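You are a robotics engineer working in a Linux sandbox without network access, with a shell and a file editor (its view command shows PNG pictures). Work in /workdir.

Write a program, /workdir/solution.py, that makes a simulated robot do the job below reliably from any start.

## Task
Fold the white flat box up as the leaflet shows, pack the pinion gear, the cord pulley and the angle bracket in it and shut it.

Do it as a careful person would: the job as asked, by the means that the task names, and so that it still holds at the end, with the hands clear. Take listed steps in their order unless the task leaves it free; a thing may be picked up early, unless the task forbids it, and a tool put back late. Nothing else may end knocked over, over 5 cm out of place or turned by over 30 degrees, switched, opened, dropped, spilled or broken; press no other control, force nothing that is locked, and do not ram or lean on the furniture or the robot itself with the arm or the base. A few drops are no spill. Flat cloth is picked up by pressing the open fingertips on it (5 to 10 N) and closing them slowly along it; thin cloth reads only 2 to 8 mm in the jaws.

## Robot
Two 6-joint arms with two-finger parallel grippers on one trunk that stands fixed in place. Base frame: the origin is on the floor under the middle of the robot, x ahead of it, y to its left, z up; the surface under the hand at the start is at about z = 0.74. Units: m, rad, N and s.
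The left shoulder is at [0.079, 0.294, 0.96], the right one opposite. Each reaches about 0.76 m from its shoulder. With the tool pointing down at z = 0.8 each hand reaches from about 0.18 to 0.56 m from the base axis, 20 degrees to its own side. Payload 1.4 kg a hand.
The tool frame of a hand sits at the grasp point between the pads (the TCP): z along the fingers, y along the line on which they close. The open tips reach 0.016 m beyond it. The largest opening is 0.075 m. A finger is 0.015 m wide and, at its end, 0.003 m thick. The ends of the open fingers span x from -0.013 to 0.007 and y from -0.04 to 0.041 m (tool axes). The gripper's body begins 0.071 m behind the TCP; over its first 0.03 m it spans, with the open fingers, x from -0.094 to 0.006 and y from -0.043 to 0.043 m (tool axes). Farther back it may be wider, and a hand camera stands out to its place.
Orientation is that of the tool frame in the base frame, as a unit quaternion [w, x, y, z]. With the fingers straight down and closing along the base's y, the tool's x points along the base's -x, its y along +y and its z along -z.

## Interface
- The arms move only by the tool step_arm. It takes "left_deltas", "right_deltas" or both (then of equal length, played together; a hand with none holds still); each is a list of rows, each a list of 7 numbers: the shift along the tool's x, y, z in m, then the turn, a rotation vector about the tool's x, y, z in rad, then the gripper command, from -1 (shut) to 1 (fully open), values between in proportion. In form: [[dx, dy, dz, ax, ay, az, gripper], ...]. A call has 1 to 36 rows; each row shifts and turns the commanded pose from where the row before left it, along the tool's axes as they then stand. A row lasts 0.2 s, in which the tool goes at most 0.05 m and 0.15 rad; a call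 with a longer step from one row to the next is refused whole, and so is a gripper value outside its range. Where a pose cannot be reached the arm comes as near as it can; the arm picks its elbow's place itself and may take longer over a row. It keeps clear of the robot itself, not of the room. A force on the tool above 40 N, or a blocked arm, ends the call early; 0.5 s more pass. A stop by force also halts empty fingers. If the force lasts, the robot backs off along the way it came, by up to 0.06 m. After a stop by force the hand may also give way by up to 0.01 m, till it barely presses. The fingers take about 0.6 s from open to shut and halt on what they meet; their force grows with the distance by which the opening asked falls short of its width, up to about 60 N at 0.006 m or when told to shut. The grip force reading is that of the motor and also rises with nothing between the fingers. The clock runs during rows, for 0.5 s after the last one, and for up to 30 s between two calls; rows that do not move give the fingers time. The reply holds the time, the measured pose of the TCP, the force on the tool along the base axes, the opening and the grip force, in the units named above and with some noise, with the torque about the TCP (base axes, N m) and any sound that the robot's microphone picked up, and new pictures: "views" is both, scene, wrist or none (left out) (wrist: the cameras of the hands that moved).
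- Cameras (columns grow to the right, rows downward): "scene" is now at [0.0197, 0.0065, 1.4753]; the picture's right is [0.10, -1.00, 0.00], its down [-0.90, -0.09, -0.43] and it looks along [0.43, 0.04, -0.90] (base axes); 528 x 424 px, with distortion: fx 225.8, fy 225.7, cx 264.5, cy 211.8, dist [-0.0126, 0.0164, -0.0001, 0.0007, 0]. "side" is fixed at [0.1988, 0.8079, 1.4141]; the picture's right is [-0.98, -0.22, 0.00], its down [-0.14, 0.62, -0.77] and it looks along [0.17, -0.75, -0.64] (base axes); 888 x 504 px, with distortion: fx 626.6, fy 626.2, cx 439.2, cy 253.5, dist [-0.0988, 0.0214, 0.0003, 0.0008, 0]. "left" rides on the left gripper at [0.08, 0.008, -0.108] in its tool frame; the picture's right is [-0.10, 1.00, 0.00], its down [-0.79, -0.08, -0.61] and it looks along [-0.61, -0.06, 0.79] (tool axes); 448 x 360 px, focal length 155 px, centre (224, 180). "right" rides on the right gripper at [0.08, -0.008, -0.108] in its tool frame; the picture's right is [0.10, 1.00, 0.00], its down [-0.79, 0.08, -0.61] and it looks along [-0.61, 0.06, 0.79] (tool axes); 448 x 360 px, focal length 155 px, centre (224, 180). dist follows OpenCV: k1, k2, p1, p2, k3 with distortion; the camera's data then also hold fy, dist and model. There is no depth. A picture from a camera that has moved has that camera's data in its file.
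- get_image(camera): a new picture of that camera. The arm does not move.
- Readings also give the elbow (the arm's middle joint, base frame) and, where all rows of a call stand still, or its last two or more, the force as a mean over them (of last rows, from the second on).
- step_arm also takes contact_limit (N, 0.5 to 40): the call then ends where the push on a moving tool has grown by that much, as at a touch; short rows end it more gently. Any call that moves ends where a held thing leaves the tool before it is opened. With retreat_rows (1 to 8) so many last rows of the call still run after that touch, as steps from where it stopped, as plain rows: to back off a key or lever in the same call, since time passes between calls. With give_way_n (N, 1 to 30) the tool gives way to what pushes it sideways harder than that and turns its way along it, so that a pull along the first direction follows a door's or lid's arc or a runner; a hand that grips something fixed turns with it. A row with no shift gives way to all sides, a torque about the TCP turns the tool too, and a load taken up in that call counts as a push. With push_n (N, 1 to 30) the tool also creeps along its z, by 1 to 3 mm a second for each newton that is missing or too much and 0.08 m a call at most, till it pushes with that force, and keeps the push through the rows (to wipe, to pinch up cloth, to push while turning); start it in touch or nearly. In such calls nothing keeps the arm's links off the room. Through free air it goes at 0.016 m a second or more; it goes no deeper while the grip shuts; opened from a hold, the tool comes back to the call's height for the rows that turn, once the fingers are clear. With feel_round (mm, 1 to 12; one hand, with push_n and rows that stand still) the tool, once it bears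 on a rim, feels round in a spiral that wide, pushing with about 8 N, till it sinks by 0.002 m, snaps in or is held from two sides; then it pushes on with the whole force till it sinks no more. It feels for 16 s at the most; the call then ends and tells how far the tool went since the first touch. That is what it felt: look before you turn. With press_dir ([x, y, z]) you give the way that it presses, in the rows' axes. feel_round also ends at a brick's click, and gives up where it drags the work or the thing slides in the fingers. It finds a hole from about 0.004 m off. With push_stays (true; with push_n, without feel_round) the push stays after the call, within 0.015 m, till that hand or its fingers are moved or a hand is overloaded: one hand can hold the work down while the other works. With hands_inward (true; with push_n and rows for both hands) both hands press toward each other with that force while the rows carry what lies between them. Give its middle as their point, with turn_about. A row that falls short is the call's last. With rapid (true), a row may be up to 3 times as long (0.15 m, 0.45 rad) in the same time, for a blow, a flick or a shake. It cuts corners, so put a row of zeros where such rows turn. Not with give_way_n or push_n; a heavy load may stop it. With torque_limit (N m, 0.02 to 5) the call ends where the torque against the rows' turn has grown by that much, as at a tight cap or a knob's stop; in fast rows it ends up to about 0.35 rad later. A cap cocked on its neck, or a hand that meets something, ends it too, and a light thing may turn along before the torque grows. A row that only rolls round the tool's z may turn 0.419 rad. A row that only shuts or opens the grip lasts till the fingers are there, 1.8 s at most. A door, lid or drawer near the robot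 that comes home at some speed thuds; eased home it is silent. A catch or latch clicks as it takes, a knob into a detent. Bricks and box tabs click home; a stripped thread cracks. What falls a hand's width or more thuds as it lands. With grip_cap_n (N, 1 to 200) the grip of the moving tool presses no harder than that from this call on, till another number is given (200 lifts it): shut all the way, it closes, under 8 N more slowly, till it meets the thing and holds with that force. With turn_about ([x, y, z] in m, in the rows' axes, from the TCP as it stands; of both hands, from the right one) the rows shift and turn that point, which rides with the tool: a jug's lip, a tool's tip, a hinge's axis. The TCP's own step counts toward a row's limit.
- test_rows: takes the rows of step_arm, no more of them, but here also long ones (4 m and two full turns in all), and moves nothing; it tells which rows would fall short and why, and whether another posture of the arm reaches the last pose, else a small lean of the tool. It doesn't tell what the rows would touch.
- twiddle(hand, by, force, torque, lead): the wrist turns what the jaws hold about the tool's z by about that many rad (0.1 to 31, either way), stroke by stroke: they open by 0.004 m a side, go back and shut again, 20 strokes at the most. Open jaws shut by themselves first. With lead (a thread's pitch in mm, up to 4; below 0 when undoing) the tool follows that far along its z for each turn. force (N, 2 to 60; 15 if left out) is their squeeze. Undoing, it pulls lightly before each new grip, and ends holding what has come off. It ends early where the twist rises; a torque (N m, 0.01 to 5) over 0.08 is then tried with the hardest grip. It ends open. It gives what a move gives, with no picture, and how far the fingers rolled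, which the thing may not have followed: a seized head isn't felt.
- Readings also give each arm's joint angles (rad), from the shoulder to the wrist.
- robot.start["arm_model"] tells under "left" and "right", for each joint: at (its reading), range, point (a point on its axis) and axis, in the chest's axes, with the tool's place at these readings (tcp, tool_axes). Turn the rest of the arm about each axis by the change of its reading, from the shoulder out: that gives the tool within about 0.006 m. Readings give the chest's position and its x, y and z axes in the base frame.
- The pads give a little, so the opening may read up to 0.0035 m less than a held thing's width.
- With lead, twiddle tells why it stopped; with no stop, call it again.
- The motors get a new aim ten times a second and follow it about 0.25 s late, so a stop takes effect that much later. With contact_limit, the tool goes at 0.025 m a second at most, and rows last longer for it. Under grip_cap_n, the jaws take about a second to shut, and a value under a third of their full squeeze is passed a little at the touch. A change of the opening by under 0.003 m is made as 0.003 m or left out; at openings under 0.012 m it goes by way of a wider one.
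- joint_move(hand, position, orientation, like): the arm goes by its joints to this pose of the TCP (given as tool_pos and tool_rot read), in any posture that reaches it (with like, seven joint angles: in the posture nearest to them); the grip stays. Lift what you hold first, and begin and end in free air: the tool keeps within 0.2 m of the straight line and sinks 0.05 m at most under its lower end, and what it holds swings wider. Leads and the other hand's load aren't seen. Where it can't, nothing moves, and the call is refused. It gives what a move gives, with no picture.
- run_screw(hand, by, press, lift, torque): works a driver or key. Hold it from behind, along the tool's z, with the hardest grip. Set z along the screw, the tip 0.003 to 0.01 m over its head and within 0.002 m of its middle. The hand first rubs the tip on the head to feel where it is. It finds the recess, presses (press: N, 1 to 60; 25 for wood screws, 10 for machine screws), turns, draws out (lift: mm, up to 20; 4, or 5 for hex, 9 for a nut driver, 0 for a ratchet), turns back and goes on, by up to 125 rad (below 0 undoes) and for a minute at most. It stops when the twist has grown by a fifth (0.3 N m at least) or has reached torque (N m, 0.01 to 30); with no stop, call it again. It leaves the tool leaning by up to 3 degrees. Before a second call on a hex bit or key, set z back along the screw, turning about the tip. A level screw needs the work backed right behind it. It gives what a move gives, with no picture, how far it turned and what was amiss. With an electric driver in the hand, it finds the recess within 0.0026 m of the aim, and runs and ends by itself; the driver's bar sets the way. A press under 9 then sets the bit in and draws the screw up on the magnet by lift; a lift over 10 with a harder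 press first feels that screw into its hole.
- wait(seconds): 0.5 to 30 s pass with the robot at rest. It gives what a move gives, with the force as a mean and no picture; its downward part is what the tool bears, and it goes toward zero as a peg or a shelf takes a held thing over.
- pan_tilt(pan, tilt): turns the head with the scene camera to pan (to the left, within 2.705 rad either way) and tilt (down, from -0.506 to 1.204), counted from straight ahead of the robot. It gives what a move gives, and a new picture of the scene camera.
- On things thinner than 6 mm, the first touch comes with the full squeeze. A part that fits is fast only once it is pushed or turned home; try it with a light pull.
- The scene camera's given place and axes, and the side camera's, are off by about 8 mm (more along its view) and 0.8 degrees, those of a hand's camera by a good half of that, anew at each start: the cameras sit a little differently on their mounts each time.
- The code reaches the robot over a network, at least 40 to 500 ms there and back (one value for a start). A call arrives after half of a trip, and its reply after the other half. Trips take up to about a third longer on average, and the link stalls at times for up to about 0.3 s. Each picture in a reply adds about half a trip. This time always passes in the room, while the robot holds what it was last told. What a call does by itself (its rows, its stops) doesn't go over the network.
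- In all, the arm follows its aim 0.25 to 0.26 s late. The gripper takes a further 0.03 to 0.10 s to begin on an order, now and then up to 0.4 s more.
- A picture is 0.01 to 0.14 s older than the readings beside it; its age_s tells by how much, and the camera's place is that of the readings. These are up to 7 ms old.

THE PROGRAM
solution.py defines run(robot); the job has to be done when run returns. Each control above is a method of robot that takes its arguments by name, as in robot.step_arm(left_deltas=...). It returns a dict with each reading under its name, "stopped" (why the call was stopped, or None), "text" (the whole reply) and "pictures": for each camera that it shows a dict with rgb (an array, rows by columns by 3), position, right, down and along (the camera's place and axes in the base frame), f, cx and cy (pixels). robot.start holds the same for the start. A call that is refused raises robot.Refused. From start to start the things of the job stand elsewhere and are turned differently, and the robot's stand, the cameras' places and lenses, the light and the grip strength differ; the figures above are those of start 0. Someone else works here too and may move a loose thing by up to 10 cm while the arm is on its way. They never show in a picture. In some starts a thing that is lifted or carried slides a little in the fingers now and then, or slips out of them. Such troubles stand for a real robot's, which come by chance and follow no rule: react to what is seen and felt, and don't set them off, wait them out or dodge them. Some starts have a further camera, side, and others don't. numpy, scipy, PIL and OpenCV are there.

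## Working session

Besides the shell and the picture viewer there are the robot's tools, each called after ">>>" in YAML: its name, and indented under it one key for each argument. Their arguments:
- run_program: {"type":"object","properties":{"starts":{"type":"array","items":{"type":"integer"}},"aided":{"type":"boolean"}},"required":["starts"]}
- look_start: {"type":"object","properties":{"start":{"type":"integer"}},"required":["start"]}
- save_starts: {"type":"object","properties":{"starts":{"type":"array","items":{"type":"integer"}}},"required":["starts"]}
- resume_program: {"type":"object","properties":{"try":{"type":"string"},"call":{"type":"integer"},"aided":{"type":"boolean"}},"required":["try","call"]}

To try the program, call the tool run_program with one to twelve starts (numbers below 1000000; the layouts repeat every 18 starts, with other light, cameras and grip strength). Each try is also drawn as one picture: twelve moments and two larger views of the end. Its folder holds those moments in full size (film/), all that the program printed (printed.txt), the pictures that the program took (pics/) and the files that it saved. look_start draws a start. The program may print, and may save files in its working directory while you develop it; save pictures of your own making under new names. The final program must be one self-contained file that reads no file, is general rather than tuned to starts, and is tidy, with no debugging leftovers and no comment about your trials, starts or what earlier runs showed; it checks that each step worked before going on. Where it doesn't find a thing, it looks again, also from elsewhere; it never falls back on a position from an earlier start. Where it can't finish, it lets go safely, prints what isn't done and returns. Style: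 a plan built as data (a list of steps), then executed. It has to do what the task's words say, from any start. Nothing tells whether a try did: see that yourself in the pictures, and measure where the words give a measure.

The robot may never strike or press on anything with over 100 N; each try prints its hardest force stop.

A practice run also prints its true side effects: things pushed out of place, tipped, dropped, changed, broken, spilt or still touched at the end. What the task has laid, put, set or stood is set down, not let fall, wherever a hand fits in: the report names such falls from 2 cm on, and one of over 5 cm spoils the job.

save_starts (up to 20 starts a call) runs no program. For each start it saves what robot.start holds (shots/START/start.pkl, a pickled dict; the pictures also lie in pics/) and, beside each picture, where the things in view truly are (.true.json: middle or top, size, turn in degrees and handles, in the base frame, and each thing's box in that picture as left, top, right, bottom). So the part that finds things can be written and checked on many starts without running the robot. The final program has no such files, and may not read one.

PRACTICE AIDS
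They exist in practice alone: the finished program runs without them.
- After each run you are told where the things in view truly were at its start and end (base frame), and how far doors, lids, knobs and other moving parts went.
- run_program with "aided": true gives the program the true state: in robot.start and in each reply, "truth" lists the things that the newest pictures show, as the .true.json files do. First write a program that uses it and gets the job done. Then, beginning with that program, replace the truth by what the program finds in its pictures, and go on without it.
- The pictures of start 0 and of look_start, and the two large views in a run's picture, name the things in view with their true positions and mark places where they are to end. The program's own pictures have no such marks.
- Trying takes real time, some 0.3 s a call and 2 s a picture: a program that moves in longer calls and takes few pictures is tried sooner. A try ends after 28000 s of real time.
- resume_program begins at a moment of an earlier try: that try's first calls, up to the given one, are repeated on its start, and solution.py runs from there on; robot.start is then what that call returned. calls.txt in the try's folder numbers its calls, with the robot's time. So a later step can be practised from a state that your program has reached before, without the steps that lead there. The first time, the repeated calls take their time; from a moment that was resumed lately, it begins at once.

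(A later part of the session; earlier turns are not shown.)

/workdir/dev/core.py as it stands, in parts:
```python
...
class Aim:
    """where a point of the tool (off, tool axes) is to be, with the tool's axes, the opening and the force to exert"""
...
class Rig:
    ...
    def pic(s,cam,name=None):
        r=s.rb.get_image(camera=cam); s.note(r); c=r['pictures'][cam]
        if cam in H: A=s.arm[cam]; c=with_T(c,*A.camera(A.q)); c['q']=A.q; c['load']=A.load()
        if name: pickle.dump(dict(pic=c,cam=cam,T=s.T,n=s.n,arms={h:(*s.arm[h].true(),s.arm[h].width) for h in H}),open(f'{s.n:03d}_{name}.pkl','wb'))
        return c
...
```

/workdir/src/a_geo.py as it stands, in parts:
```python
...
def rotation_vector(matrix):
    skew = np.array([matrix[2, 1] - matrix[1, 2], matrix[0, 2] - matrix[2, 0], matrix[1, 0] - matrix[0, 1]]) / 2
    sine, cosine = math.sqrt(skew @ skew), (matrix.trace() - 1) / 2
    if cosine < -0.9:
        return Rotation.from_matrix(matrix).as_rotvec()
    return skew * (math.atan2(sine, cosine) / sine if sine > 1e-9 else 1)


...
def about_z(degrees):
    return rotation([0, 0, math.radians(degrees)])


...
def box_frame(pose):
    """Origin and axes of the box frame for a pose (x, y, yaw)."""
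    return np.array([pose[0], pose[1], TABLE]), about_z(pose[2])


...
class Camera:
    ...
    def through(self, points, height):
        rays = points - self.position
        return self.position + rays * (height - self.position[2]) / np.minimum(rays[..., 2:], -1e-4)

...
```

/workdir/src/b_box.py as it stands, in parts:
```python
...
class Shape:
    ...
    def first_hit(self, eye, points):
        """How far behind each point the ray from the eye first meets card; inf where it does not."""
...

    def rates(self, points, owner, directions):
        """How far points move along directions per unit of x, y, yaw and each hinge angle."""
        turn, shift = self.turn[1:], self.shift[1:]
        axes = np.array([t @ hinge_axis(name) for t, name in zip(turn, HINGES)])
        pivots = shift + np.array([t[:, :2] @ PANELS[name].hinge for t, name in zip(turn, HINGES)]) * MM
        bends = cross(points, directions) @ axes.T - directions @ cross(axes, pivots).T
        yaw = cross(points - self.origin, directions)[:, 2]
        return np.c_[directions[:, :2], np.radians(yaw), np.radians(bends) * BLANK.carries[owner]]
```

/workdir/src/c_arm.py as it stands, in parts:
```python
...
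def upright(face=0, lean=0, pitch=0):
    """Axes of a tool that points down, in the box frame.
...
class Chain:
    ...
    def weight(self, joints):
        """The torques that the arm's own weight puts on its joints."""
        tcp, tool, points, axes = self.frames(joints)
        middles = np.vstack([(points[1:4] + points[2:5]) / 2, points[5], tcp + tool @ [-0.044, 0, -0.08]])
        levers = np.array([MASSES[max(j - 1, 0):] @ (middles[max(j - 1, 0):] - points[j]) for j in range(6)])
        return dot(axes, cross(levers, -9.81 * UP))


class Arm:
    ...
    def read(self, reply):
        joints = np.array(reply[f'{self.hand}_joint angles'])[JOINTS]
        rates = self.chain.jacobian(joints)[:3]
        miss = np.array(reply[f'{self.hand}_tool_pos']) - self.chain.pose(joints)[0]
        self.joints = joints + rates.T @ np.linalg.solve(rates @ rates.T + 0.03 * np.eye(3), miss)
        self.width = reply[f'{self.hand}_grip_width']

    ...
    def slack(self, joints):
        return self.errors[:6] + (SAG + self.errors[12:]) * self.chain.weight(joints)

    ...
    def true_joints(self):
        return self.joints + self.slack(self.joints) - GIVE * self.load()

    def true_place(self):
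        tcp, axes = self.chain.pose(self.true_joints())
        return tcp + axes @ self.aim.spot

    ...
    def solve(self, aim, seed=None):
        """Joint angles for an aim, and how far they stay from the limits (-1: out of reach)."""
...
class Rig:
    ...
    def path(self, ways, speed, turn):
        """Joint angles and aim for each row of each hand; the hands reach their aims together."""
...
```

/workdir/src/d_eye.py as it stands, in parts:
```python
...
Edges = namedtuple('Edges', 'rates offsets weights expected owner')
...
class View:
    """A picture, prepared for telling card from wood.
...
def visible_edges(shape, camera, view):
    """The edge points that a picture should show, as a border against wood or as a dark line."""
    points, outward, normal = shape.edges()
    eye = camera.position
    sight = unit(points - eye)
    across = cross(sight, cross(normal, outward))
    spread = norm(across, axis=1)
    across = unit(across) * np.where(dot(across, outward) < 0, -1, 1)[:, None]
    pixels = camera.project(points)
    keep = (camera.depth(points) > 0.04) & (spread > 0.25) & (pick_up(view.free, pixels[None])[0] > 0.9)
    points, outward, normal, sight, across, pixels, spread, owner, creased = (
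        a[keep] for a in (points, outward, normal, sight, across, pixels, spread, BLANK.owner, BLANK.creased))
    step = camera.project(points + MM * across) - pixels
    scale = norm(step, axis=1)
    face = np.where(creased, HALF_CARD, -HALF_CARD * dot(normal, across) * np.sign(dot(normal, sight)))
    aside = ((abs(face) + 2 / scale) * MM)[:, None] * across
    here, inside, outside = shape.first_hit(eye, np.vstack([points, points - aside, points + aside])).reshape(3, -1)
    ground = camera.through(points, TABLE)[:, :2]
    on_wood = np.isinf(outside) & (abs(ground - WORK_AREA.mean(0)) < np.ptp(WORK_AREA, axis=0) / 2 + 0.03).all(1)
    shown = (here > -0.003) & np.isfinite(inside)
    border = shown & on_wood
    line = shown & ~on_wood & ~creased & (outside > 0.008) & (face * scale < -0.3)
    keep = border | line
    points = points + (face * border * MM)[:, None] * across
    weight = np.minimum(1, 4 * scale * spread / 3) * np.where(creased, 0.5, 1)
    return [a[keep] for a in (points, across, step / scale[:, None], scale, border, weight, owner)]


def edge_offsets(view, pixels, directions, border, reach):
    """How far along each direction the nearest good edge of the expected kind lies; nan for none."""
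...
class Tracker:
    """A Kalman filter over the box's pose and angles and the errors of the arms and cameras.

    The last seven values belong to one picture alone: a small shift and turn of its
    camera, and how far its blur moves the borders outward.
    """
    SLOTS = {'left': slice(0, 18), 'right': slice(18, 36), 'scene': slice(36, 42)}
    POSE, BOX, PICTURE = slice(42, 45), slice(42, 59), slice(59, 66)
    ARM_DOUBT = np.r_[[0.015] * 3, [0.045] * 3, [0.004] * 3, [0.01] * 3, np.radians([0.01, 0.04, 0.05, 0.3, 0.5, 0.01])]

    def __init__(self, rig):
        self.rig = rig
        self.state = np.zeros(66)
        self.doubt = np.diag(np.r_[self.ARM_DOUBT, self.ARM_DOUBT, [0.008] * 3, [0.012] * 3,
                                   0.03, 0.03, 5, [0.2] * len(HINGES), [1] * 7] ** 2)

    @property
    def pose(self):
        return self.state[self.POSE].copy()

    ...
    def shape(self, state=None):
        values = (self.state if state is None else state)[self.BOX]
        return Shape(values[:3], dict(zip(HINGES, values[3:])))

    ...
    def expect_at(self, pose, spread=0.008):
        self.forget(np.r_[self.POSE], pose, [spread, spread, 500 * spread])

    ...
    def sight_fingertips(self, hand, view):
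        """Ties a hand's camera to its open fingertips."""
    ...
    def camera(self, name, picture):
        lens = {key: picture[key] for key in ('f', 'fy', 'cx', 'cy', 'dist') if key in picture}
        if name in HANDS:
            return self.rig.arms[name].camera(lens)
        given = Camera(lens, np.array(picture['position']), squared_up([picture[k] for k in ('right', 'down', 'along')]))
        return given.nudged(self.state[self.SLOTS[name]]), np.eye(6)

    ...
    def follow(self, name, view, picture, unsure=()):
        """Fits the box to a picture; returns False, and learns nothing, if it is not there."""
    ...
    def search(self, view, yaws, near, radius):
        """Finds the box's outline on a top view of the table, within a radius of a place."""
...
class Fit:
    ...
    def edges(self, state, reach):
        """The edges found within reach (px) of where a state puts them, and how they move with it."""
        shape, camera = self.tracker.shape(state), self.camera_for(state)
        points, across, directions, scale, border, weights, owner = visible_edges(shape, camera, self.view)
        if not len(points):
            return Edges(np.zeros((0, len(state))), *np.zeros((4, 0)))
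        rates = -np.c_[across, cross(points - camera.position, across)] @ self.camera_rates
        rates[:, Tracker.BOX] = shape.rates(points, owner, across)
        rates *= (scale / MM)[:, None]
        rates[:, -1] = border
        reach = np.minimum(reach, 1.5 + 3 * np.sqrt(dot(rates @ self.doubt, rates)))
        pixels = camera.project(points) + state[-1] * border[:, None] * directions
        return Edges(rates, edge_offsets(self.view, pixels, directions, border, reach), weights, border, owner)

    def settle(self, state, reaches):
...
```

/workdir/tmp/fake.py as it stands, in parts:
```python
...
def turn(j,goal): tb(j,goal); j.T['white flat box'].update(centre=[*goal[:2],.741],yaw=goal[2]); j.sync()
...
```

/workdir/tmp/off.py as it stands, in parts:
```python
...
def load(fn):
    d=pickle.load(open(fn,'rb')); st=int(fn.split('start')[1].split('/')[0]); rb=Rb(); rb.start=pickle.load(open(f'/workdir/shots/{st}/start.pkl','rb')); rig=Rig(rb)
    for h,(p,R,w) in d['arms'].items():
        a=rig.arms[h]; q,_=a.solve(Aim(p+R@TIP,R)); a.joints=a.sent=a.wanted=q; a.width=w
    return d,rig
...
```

View /workdir/tmp/a.png

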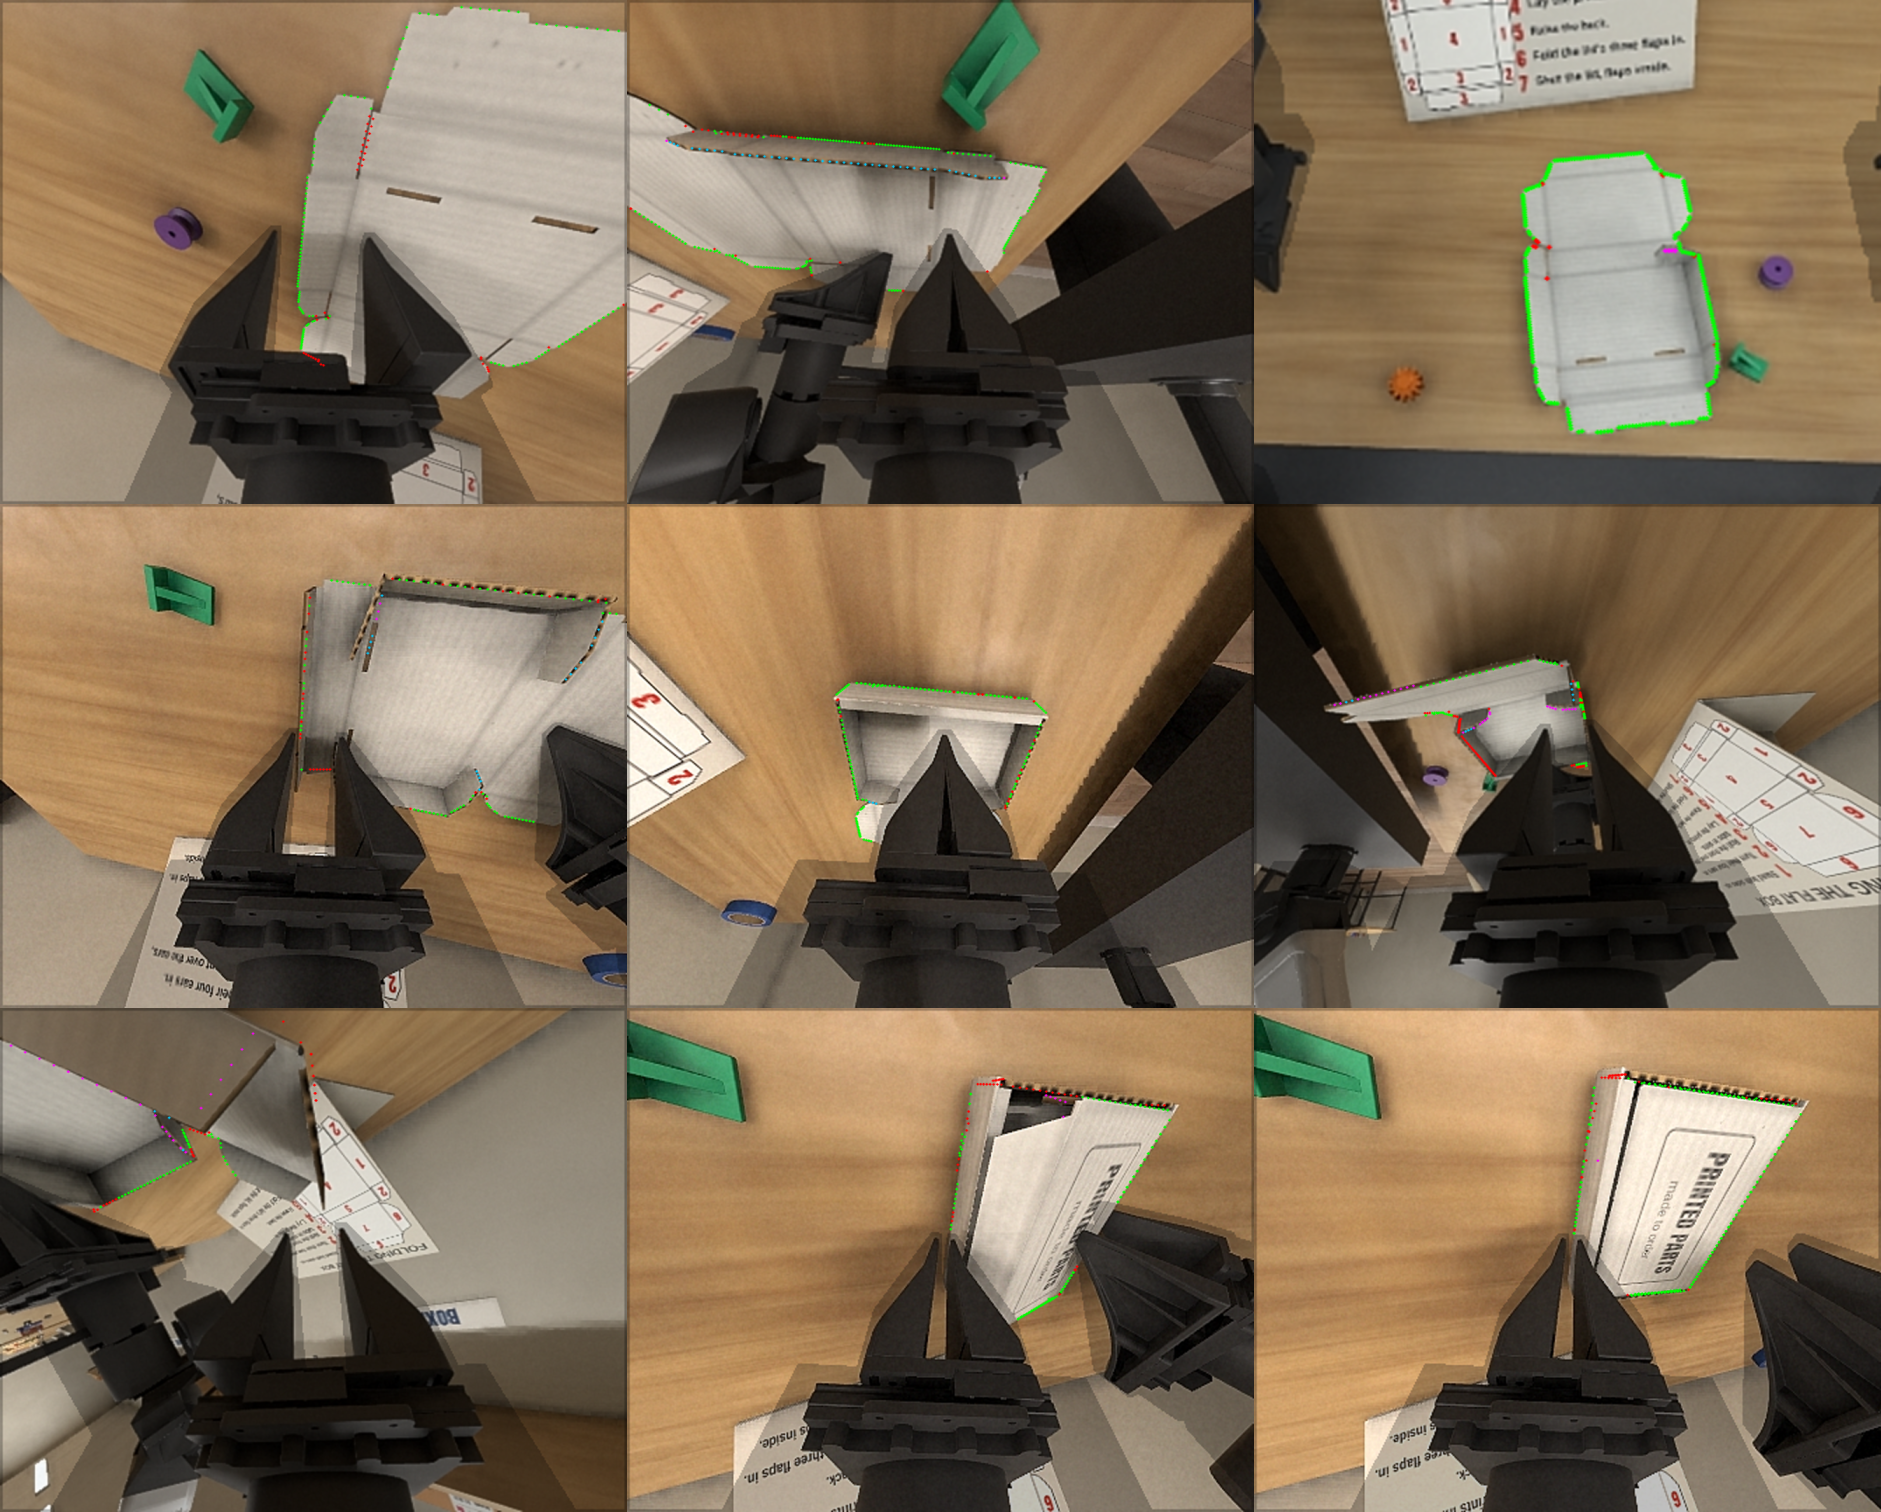

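```bash
cd /workdir && python3 - <<'E'
import re
p='src/d_eye.py'; s=open(p).read()
s=s.replace("""    aside = ((abs(face) + 2 / scale) * MM)[:, None] * across
    here, inside, outside = shape.first_hit(eye, np.vstack([points, points - aside, points + aside])).reshape(3, -1)
""","""    probes = [points + (k * (abs(face) + gap / scale) * MM)[:, None] * across for k, gap in ((0, 0), (-1, 2), (1, 1), (1, 4))]
    here, inside, *outside = shape.first_hit(eye, np.vstack(probes)).reshape(4, -1)
    outside = np.minimum(*outside)
""")
s=s.replace("""        return Edges(rates, edge_offsets(self.view, pixels, directions, border, reach), weights, border, owner)
""","""        offsets = edge_offsets(self.view, pixels, directions, border, reach)
        found = points + across * (np.nan_to_num(offsets) / scale * MM)[:, None]
        offsets[~border & shape.in_slot(camera.through(found, TABLE + 0.002))] = np.nan
        return Edges(rates, offsets, weights, border, owner)
""")
open(p,'w').write(s)
p='src/b_box.py'; s=open(p).read()
s=s.replace("""    def rates(self, points, owner, directions):""","""    def in_slot(self, points):
        u, v, _ = ((points - self.origin) @ self.turn[0] / MM).T
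        return (abs(abs(u) - 47.5) < 21) & (abs(v + 54.8) < 5)

    def rates(self, points, owner, directions):""")
open(p,'w').write(s)
E
cat > tmp/off2.py <<'E'
import sys; sys.path.insert(0,'/workdir/tmp'); from off import *
import json
def truth(st): return {t['name']:t for p in glob.glob(f'/workdir/shots/{st}/pics/*.true.json') for t in json.load(open(p))['things']}
def begin(st):
    rb=Rb(); rb.start=pickle.load(open(f'/workdir/shots/{st}/start.pkl','rb')); rig=Rig(rb); t=Tracker(rig); pic=rb.start['pictures']['scene']
    view=View(pic['rgb'],t.camera('scene',pic)[0],rig); t0=time.process_time(); f=t.search(view,range(-180,180,6),np.array([.37,0]),.22); p0=t.pose; ok=t.follow('scene',view,pic)
    b=truth(st)['white flat box']; true=np.array([*b['centre'][:2],b['yaw']]); print(st,f,ok,np.round(t.agreement),(p0-true)*[1e3,1e3,1],(t.pose-true)*[1e3,1e3,1],round(time.process_time()-t0,2)); return rb,rig,t,true
for st in range(18): begin(st)
for run in ('020_start5','020_start7','020_start9'):
    rb,rig,t,true=begin(int(run[9:]))
    for fn in sorted(glob.glob(f'/workdir/runs/{run}/*cal?.pkl')):
        d=pickle.load(open(fn,'rb')); h=d['cam']; pic=d['pic']
        for k,(p,R,w) in d['arms'].items():
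            a=rig.arms[k]; a.joints=a.sent=a.wanted=pic['q'] if k==h else a.solve(Aim(p+R@TIP,R))[0]; a.width=w
        view=View(pic['rgb'],t.camera(h,pic)[0],rig); t.sight_fingertips(h,view); ok=t.follow(h,view,pic); a=rig.arms[h]
        O,B=box_frame(t.pose); Ot,Bt=box_frame(true); tip=a.true_place(); p,R,_=d['arms'][h]
        print('  ',h,ok,np.round(t.agreement),(t.pose-true)*[1e3,1e3,1],'tip new-old',(B.T@(tip-O)-Bt.T@(p+R@TIP-Ot))*1e3,np.degrees(a.errors[:6]),t.state[59:]*[1e3,1e3,1e3,57,57,57,1])
E
OMP_NUM_THREADS=1 python3 tmp/off2.py; grep -h "^left\|^right" runs/020*/printed.txt
```

```text
0 True True [41. 47.] [8. 7. 3.] [ 3.29  3.86 -0.27] 0.24
1 True True [38. 43.] [ 2. 18.  3.] [ 1.21 18.54  1.45] 0.25
2 True True [87. 90.] [-13.  -5.  -1.] [-11.74  -5.81   0.94] 0.27
3 True True [49. 50.] [  7. -11.  -3.] [ 5.71 -9.73 -0.04] 0.23
4 True True [83. 83.] [-17. -10.  -2.] [-12.04  -9.47  -0.52] 0.26
5 True True [53. 55.] [  4. -10.   2.] [ 5.93 -9.44 -0.02] 0.24
6 True True [48. 48.] [-11.  10.  -2.] [-15.85   6.76  -1.02] 0.24
7 True True [69. 72.] [-11.  -5.   0.] [-13.29  -4.42  -0.48] 0.24
8 True True [42. 44.] [ 4. -7.  0.] [-0.53 -4.96 -0.04] 0.24
9 True True [56. 56.] [ 2.  1. -1.] [-3.58  2.28 -0.48] 0.24
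10 True True [47. 50.] [ 9.  5. -3.] [ 8.13  4.8  -0.94] 0.24
11 True True [70. 74.] [ 0. -3.  3.] [-5.38 -2.52  0.11] 0.24
12 True False [ 5. 25.] [-126.  -13.  190.] [-126.  -13.  190.] 0.24
13 True True [86. 89.] [  1. -15.   0.] [  1.63 -12.84  -0.34] 0.24
14 True True [52. 53.] [10.  6.  0.] [6.87 5.61 0.68] 0.22
15 True False [11. 22.] [-100.    2.  176.] [-100.    2.  176.] 0.23
16 True True [75. 78.] [-17.  11.  -2.] [-18.74   6.98  -0.12] 0.21
17 True True [66. 68.] [-4.  1.  1.] [-3.24  0.66 -0.04] 0.22
5 True True [53. 55.] [  4. -10.   2.] [ 5.93 -9.44 -0.02] 0.22
   left True [133. 134.] [ 3.76 -6.49  0.12] tip new-old [1.66 4.93 5.59] [ 0.14 -0.53 -0.49 -1.49  0.6  -0.51] [ 0.02 -0.02  0.03 -0.   -0.01 -0.    0.03]
   left True [106. 113.] [ 3.22 -2.34 -0.1 ] tip new-old [-0.99 -1.17  1.16] [ 0.11 -1.01  0.33 -1.78  0.66 -0.91] [-0.3  -0.42  0.06 -0.11  0.   -0.23  0.05]
   left True [131. 138.] [ 2.65 -2.11 -0.05] tip new-old [0.48 0.44 0.38] [ 0.17 -1.03  0.29 -1.78  1.07 -0.72] [ 0.48  0.24  0.04  0.1  -0.07 -0.01  0.08]
   left True [125. 127.] [ 3.08 -2.85  0.03] tip new-old [-0.68 -1.22 -0.94] [ 0.31 -1.    0.23 -1.9   1.13 -0.44] [-0.25 -0.33 -0.11 -0.1   0.02 -0.08 -0.01]
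   left True [125. 129.] [ 2.96 -2.57  0.01] tip new-old [0.22 0.46 0.09] [ 0.3  -0.98  0.28 -1.92  1.07 -0.52] [-0.14 -0.22 -0.15  0.01 -0.02 -0.17  0.19]
   right True [102. 105.] [ 1.47 -3.49 -0.16] tip new-old [ 3.75 -1.08  0.37] [-0.97  0.11 -0.14  0.95  0.16  1.1 ] [ 0.08 -0.    0.02 -0.01  0.01 -0.01  0.01]
   right True [107. 118.] [-1.22 -4.37 -0.69] tip new-old [ 2.51  8.19 -4.95] [-1.58 -0.42 -0.62  1.88 -0.7   1.13] [ 0.08  0.05  0.12  0.09  0.08  0.02 -0.03]
   right True [107. 117.] [-3.33 -5.53 -1.05] tip new-old [ 3.22  2.51 -6.02] [-1.91 -0.65  0.1   1.69 -0.87  1.24] [ 0.19 -0.67 -0.03 -0.06 -0.04 -0.03 -0.06]
   right True [109. 113.] [-3.15 -4.98 -1.11] tip new-old [-2.05  1.44  0.86] [-1.75 -0.62  0.1   1.48 -0.81  1.47] [-0.22  0.41 -0.11  0.15 -0.01  0.09  0.  ]
   right True [114. 115.] [-3.29 -5.2  -1.13] tip new-old [ 0.39 -0.63  0.08] [-1.75 -0.59  0.18  1.45 -0.8   1.43] [-0.02  0.2  -0.36 -0.03 -0.04  0.08  0.08]
7 True True [69. 72.] [-11.  -5.   0.] [-13.29  -4.42  -0.48] 0.25
   left True [151. 154.] [-9.95 -2.03 -0.54] tip new-old [-1.88  8.39  7.74] [ 0.47 -0.68 -0.27  1.45  1.64  1.37] [-0.03 -0.02  0.05  0.01 -0.01 -0.    0.06]
   left True [106. 113.] [-11.44  -2.79  -0.32] tip new-old [ 0.67 -1.89  0.11] [ 0.58 -0.81  0.09  1.49  1.44  1.72] [-0.14  0.04  0.04 -0.02  0.07  0.    0.03]
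   left True [128. 133.] [-13.54  -2.45  -0.18] tip new-old [-2.59  2.53 -2.21] [ 0.58 -0.98  0.42  1.36  1.55  1.9 ] [ 0.6   0.43 -0.16  0.09 -0.09  0.14  0.13]
   left True [121. 124.] [-13.32  -2.57  -0.07] tip new-old [1.34 2.31 1.32] [ 0.69 -0.98  0.48  1.16  1.59  2.13] [-0.14 -0.4   0.06 -0.11  0.01 -0.04  0.06]
   left True [126. 127.] [-13.1   -2.06  -0.12] tip new-old [0.04 1.16 0.32] [ 0.67 -1.02  0.48  1.2   1.68  2.06] [-0.15 -0.13  0.05  0.03 -0.07 -0.04  0.05]
   right True [140. 144.] [-4.19  5.36  1.01] tip new-old [-11.46   5.74   7.26] [ 1.88 -1.21  0.42 -2.01  0.46  3.52] [-0.31 -0.08 -0.03  0.03 -0.05  0.   -0.07]
   right True [122. 131.] [-0.38  8.33  1.62] tip new-old [ 1.94 -0.83  0.38] [ 1.92 -1.41  0.5  -3.    0.57  2.5 ] [ 0.03 -0.09 -0.14 -0.06 -0.12  0.17  0.07]
   right True [119. 132.] [0.07 8.48 1.69] tip new-old [-1.5   1.53  1.  ] [ 2.   -1.65  0.51 -3.15  1.07  2.68] [ 0.45 -0.26  0.22 -0.06 -0.09 -0.11  0.1 ]
   right True [121. 124.] [ 1.14 10.11  1.73] tip new-old [-0.32 -2.41 -1.92] [ 2.2  -1.5   0.17 -3.12  1.09  2.87] [-0.72  0.17 -0.34  0.14  0.09  0.06  0.04]
   right True [130. 131.] [ 1.09 10.1   1.72] tip new-old [-0.41 -0.3  -0.03] [ 2.25 -1.56  0.19 -3.13  1.1   2.87] [-0.17  0.23  0.05  0.04 -0.04  0.09  0.05]
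9 True True [56. 56.] [ 2.  1. -1.] [-3.58  2.28 -0.48] 0.24
   left True [138. 142.] [ 7.1  -0.71 -0.67] tip new-old [11.02  3.05  8.88] [ 0.71 -1.02 -0.28 -2.26  0.88  1.  ] [-0.11  0.03  0.02 -0.01 -0.03 -0.    0.04]
   left True [119. 137.] [ 8.8  -3.44 -0.74] tip new-old [-3.98 -2.17  0.51] [ 0.63 -1.1  -0.04 -2.81  0.67  0.93] [-0.09  0.24 -0.03  0.06  0.02 -0.02  0.11]
   left True [142. 146.] [ 7.81 -2.99 -0.61] tip new-old [2.49 0.94 0.81] [ 0.57 -1.22  0.14 -2.9   0.76  1.03] [ 0.61  0.34  0.01  0.03 -0.06  0.17  0.11]
   left True [124. 129.] [ 8.15 -3.71 -0.54] tip new-old [-0.95 -2.83 -1.55] [ 0.73 -1.15  0.04 -2.97  0.78  1.28] [-0.42 -0.34 -0.05 -0.08  0.04 -0.04  0.12]
   left True [129. 134.] [ 8.11 -3.7  -0.54] tip new-old [-0.93 -0.93  0.31] [ 0.74 -1.2   0.06 -2.94  0.78  1.22] [-0.11 -0.06  0.09  0.   -0.02 -0.08  0.11]
   right True [146. 150.] [ 5.94 -4.96 -0.78] tip new-old [-0.39  3.83  6.58] [-1.71 -0.48 -0.54 -0.08 -1.21 -2.08] [ 0.12 -0.05  0.05  0.01  0.01 -0.01 -0.  ]
   right True [106. 110.] [ 5.38 -5.34 -0.9 ] tip new-old [ 0.11 -2.03 -0.04] [-1.68 -0.75 -0.07 -0.38 -1.39 -2.03] [-0.17  0.14  0.12  0.07  0.04  0.11 -0.02]
   right True [100. 107.] [ 4.7  -5.83 -0.98] tip new-old [ 0.11  0.38 -0.6 ] [-1.81 -0.78  0.2  -0.62 -1.41 -2.04] [ 0.39 -0.33 -0.28 -0.09 -0.1  -0.12  0.21]
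   right True [128. 130.] [ 4.63 -5.81 -1.03] tip new-old [-0.69 -0.6  -0.48] [-1.73 -0.81  0.28 -0.8  -1.46 -1.91] [-0.2   0.51 -0.    0.14  0.04  0.06  0.03]
   right True [113. 121.] [ 4.61 -5.86 -1.03] tip new-old [-0.25 -0.33  0.15] [-1.71 -0.82  0.31 -0.83 -1.47 -1.92] [-0.08  0.2  -0.07  0.02 -0.    0.11  0.03]
left 5 22.0 [ 0.2165 -1.8202  1.5029 -2.4669  0.9809 -0.622 ]
right 5 33.2 [-1.4352  2.0843 -2.2905  2.543  -1.2158  0.4401]
left 5 30.5 [-0.3779  1.2953 -1.9796  1.8591  1.8765  1.2807]
right 5 33.8 [ 1.4478 -3.563   2.1272 -3.8529  1.5529  3.6431]
left 5 24.4 [ 1.152  -3.3746  2.3839 -3.6976  1.0419  2.0015]
right 5 11.9 [-0.7666 -0.6339  0.1918 -0.7498 -1.5263 -2.0199]
```

```bash
cd /workdir && cat > tmp/off3.py <<'E'
import sys; sys.path.insert(0,'/workdir/tmp'); from off import *
import json
def truth(st): return {t['name']:t for p in glob.glob(f'/workdir/shots/{st}/pics/*.true.json') for t in json.load(open(p))['things']}
for run in sys.argv[1:]:
    st=int(run[9:]); rb=Rb(); rb.start=pickle.load(open(f'/workdir/shots/{st}/start.pkl','rb')); rig=Rig(rb); t=Tracker(rig)
    b=truth(st)['white flat box']; true=np.array([*b['centre'][:2],b['yaw']]); t.expect_at(true,.0005); out={}
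    for fn in sorted(glob.glob(f'/workdir/runs/{run}/*cal?.pkl')):
        d=pickle.load(open(fn,'rb')); h=d['cam']; pic=d['pic']
        for k,(p,R,w) in d['arms'].items():
            a=rig.arms[k]; a.joints=a.sent=a.wanted=pic['q'] if k==h else a.solve(Aim(p+R@TIP,R))[0]; a.width=w
        view=View(pic['rgb'],t.camera(h,pic)[0],rig); t.sight_fingertips(h,view); ok=t.follow(h,view,pic); a=rig.arms[h]
        p0,R0=a.chain.pose(a.joints); p,R=a.chain.pose(a.true_joints()); out.setdefault(h,[]).append((np.r_[(p-p0)*1e3,np.degrees(rotation_vector(R@R0.T))],a.chain.weight(a.joints),np.degrees(a.slack(a.joints))))
    for h in out:
        a=rig.arms[h]; print(st,h,'dq',np.degrees(a.errors[:6]),'mount',a.errors[6:9]*1e3,np.degrees(a.errors[9:12]),'sag',np.degrees(SAG+a.errors[12:])); print('     last err',out[h][-1][0],'tau',out[h][-1][1],'slack',out[h][-1][2],'sd',np.degrees(np.sqrt(np.diag(t.doubt)[t.SLOTS[h]][:6])))
E
ls runs/0{08,09,10,11,12,13}*/*cal?.pkl 2>/dev/null | head -3; OMP_NUM_THREADS=1 python3 tmp/off3.py 020_start5 020_start7 020_start9
```

```text
5 left dq [ 0.33 -1.58  0.9  -1.93  0.97 -0.95] mount [-10.02  -0.92  11.31] [0.15 0.04 0.6 ] sag [0.   0.07 0.12 0.81 0.56 0.  ]
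     last err [ 0.33  2.06 -0.69  0.35 -1.62 -0.7 ] tau [ 0.    8.53  4.65  0.45  0.12 -0.  ] slack [ 0.21 -0.93  1.47 -1.61  0.99 -0.77] sd [0.15 0.35 0.38 0.31 0.29 0.36]
5 right dq [-1.18  0.12 -0.87  1.65 -0.42  1.5 ] mount [-2.73 -2.78  6.72] [-0.33  0.44 -0.3 ] sag [ 0.    0.03  0.09  0.98  0.56 -0.  ]
     last err [-1.8  -7.85 -0.69 -0.58  2.37 -2.5 ] tau [ 0.    8.19  4.7   0.55  0.09 -0.  ] slack [-1.18  0.33 -0.45  2.19 -0.37  1.5 ] sd [0.17 0.4  0.42 0.35 0.31 0.39]
7 left dq [-0.5   0.07 -0.86  1.01  1.9   1.76] mount [-7.47  2.43  5.16] [-0.41  0.29  0.05] sag [ 0.    0.01  0.08  1.14  0.6  -0.  ]
     last err [ 0.99  7.28 -1.01  2.07  0.65  2.64] tau [ 0.    8.25  4.67  0.53  0.13 -0.  ] slack [-0.36  0.11 -0.39  1.57  2.    1.82] sd [0.15 0.36 0.4  0.34 0.31 0.37]
7 right dq [ 1.32 -2.78  1.54 -3.37  1.04  3.07] mount [ 0.85 -4.3   6.93] [ 0.13 -0.15  0.53] sag [ 0.    0.11  0.13  0.49  1.55 -0.  ]
     last err [-0.75  8.17  3.    0.7  -2.2  -1.89] tau [ 0.    8.64  4.62  0.4   0.13 -0.  ] slack [ 1.32 -1.83  2.16 -3.17  1.24  3.07] sd [0.14 0.34 0.37 0.3  0.27 0.36]
9 left dq [ 1.   -2.58  1.64 -3.07  0.72  1.48] mount [ 4.38 -1.8   3.36] [-0.3  -0.37  0.06] sag [ 0.    0.08  0.13  0.55  1.62 -0.  ]
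     last err [-0.99 -5.19  3.1  -0.64 -2.19  0.67] tau [0.   8.68 4.63 0.41 0.12 0.  ] slack [ 0.98 -1.87  2.19 -2.81  0.93  1.5 ] sd [0.14 0.35 0.38 0.31 0.28 0.36]
9 right dq [-0.84 -0.7   0.18 -0.76 -1.53 -1.81] mount [-4.71  0.35 -1.4 ] [ 0.01  0.47 -0.15] sag [0.   0.04 0.1  0.82 0.8  0.  ]
     last err [-0.25 -3.37  0.52  1.    0.18  1.26] tau [ 0.    8.47  4.67  0.48  0.09 -0.  ] slack [-0.84 -0.37  0.65 -0.36 -1.46 -1.81] sd [0.13 0.34 0.39 0.31 0.26 0.34]
```

```bash
cd /workdir && sed -i 's/\[0.015\] \* 3, \[0.045\] \* 3, \[0.004\] \* 3/[0.02, 0.035, 0.035], [0.045] * 3, [0.006, 0.004, 0.007]/' src/d_eye.py && cat >> tmp/off3.py <<'E'
        G.setdefault('arms',[]).append(a)
if 1:
    res=[]
    for x in (.2,.27,.34,.41,.48):
      for y in (-.3,-.15,0,.15):
        for z in (.76,.85,.95):
          for f in (-60,-30,0,30,60,90):
            E=[]
            for a in G['arms']:
                k=SIGN[a.hand]; q,m=a.solve(Aim([x,y*k,z],about_z(-90)@upright(f*k)))
                if m<0: break
                E.append((a.chain.pose(q+a.slack(q))[0]-a.chain.pose(q)[0])*1e3*[1,k,1])
            else: res.append((np.sqrt(np.mean(np.square(E))),x,y,z,f,np.sqrt(np.mean(np.square(E),0)),np.mean(E,0)))
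    res.sort(key=lambda r:r[0])
    for r in res[:8]+res[len(res)//2:len(res)//2+3]+res[-3:]: print(round(r[0],1),*r[1:])
E
OMP_NUM_THREADS=1 python3 tmp/off3.py 020_start5 020_start7 020_start9
```

```text
5 left dq [ 0.35 -1.94  1.23 -2.11  1.05 -0.82] mount [-10.29  -0.69  11.4 ] [0.23 0.12 0.64] sag [0.   0.09 0.11 0.77 0.59 0.  ]
     last err [-0.11  2.31 -0.45  0.35 -1.76 -0.57] tau [ 0.    8.53  4.65  0.45  0.12 -0.  ] slack [ 0.24 -1.17  1.78 -1.82  1.09 -0.63] sd [0.15 0.39 0.42 0.32 0.3  0.36]
5 right dq [-1.22  0.37 -1.19  1.85 -0.53  1.36] mount [-2.56 -2.72  6.89] [-0.31  0.35 -0.29] sag [ 0.    0.02  0.1   1.    0.53 -0.  ]
     last err [-1.39 -7.66 -0.77 -0.57  2.5  -2.37] tau [ 0.    8.19  4.7   0.55  0.09 -0.  ] slack [-1.22  0.52 -0.73  2.4  -0.48  1.36] sd [0.17 0.45 0.49 0.38 0.32 0.4 ]
7 left dq [-0.48  0.14 -1.02  1.13  1.89  1.7 ] mount [-7.41  2.4   5.22] [-0.43  0.25  0.05] sag [ 0.    0.01  0.09  1.18  0.6  -0.  ]
     last err [ 1.12  7.24 -0.94  2.1   0.71  2.61] tau [ 0.    8.25  4.67  0.53  0.13 -0.  ] slack [-0.37  0.17 -0.52  1.7   1.99  1.79] sd [0.15 0.4  0.44 0.36 0.31 0.38]
7 right dq [ 1.34 -3.34  2.05 -3.66  1.12  3.21] mount [ 0.44 -4.52  7.  ] [ 0.05 -0.02  0.5 ] sag [ 0.    0.14  0.12  0.43  1.6  -0.  ]
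     last err [-1.29  7.82  3.34  0.76 -2.39 -2.03] tau [ 0.    8.64  4.62  0.4   0.13 -0.  ] slack [ 1.34 -2.15  2.59 -3.49  1.32  3.21] sd [0.14 0.36 0.41 0.32 0.27 0.36]
9 left dq [ 1.05 -3.19  2.21 -3.41  0.84  1.68] mount [ 3.98 -1.52  3.39] [-0.21 -0.24  0.11] sag [ 0.    0.11  0.11  0.48  1.68 -0.  ]
     last err [-1.7  -4.87  3.39 -0.69 -2.39  0.86] tau [0.   8.68 4.63 0.41 0.12 0.  ] slack [ 1.03 -2.24  2.69 -3.18  1.05  1.72] sd [0.14 0.39 0.42 0.33 0.28 0.37]
9 right dq [-0.8  -0.87  0.35 -0.87 -1.5  -1.82] mount [-4.83  0.34 -1.41] [ 0.01  0.51 -0.16] sag [0.   0.04 0.1  0.8  0.8  0.  ]
     last err [-0.62 -3.37  0.58  1.01  0.1   1.31] tau [ 0.    8.47  4.67  0.48  0.09 -0.  ] slack [-0.8  -0.49  0.82 -0.49 -1.43 -1.82] sd [0.13 0.37 0.43 0.33 0.26 0.35]
2.5 0.2 -0.3 0.76 0 [3.1  2.75 1.47] [ 1.57 -0.67 -0.02]
2.5 0.2 -0.3 0.76 30 [3.03 2.86 1.43] [ 1.44 -0.57  0.16]
2.6 0.2 -0.15 0.76 30 [2.15 3.81 0.94] [1.38 0.44 0.64]
2.6 0.2 -0.3 0.76 -30 [3.27 2.67 1.52] [ 1.75 -0.94 -0.16]
2.6 0.2 -0.15 0.76 60 [2.12 3.82 1.11] [1.16 0.35 0.81]
2.6 0.27 -0.3 0.76 -30 [3.07 3.19 0.91] [ 1.34 -0.8   0.65]
2.6 0.27 -0.3 0.76 0 [2.85 3.36 1.03] [ 1.1  -0.62  0.76]
2.6 0.2 -0.3 0.76 60 [3.09 2.98 1.42] [ 1.42 -0.6   0.33]
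3.5 0.41 -0.3 0.76 -60 [3.5  4.72 1.38] [ 0.94 -0.89  0.98]
3.5 0.2 0 0.76 90 [3.55 4.61 1.66] [0.66 0.02 1.21]
3.5 0.34 -0.15 0.76 90 [1.61 5.36 2.39] [ 0.59 -0.65  1.72]
5.3 0.34 0.15 0.76 -60 [3.88 8.1  2.25] [2.17 0.65 0.24]
5.9 0.27 0.15 0.76 30 [3.91 9.37 1.29] [ 1.8   2.19 -0.35]
6.1 0.34 0.15 0.76 -30 [3.5  9.73 1.78] [ 2.7   1.89 -0.21]
```

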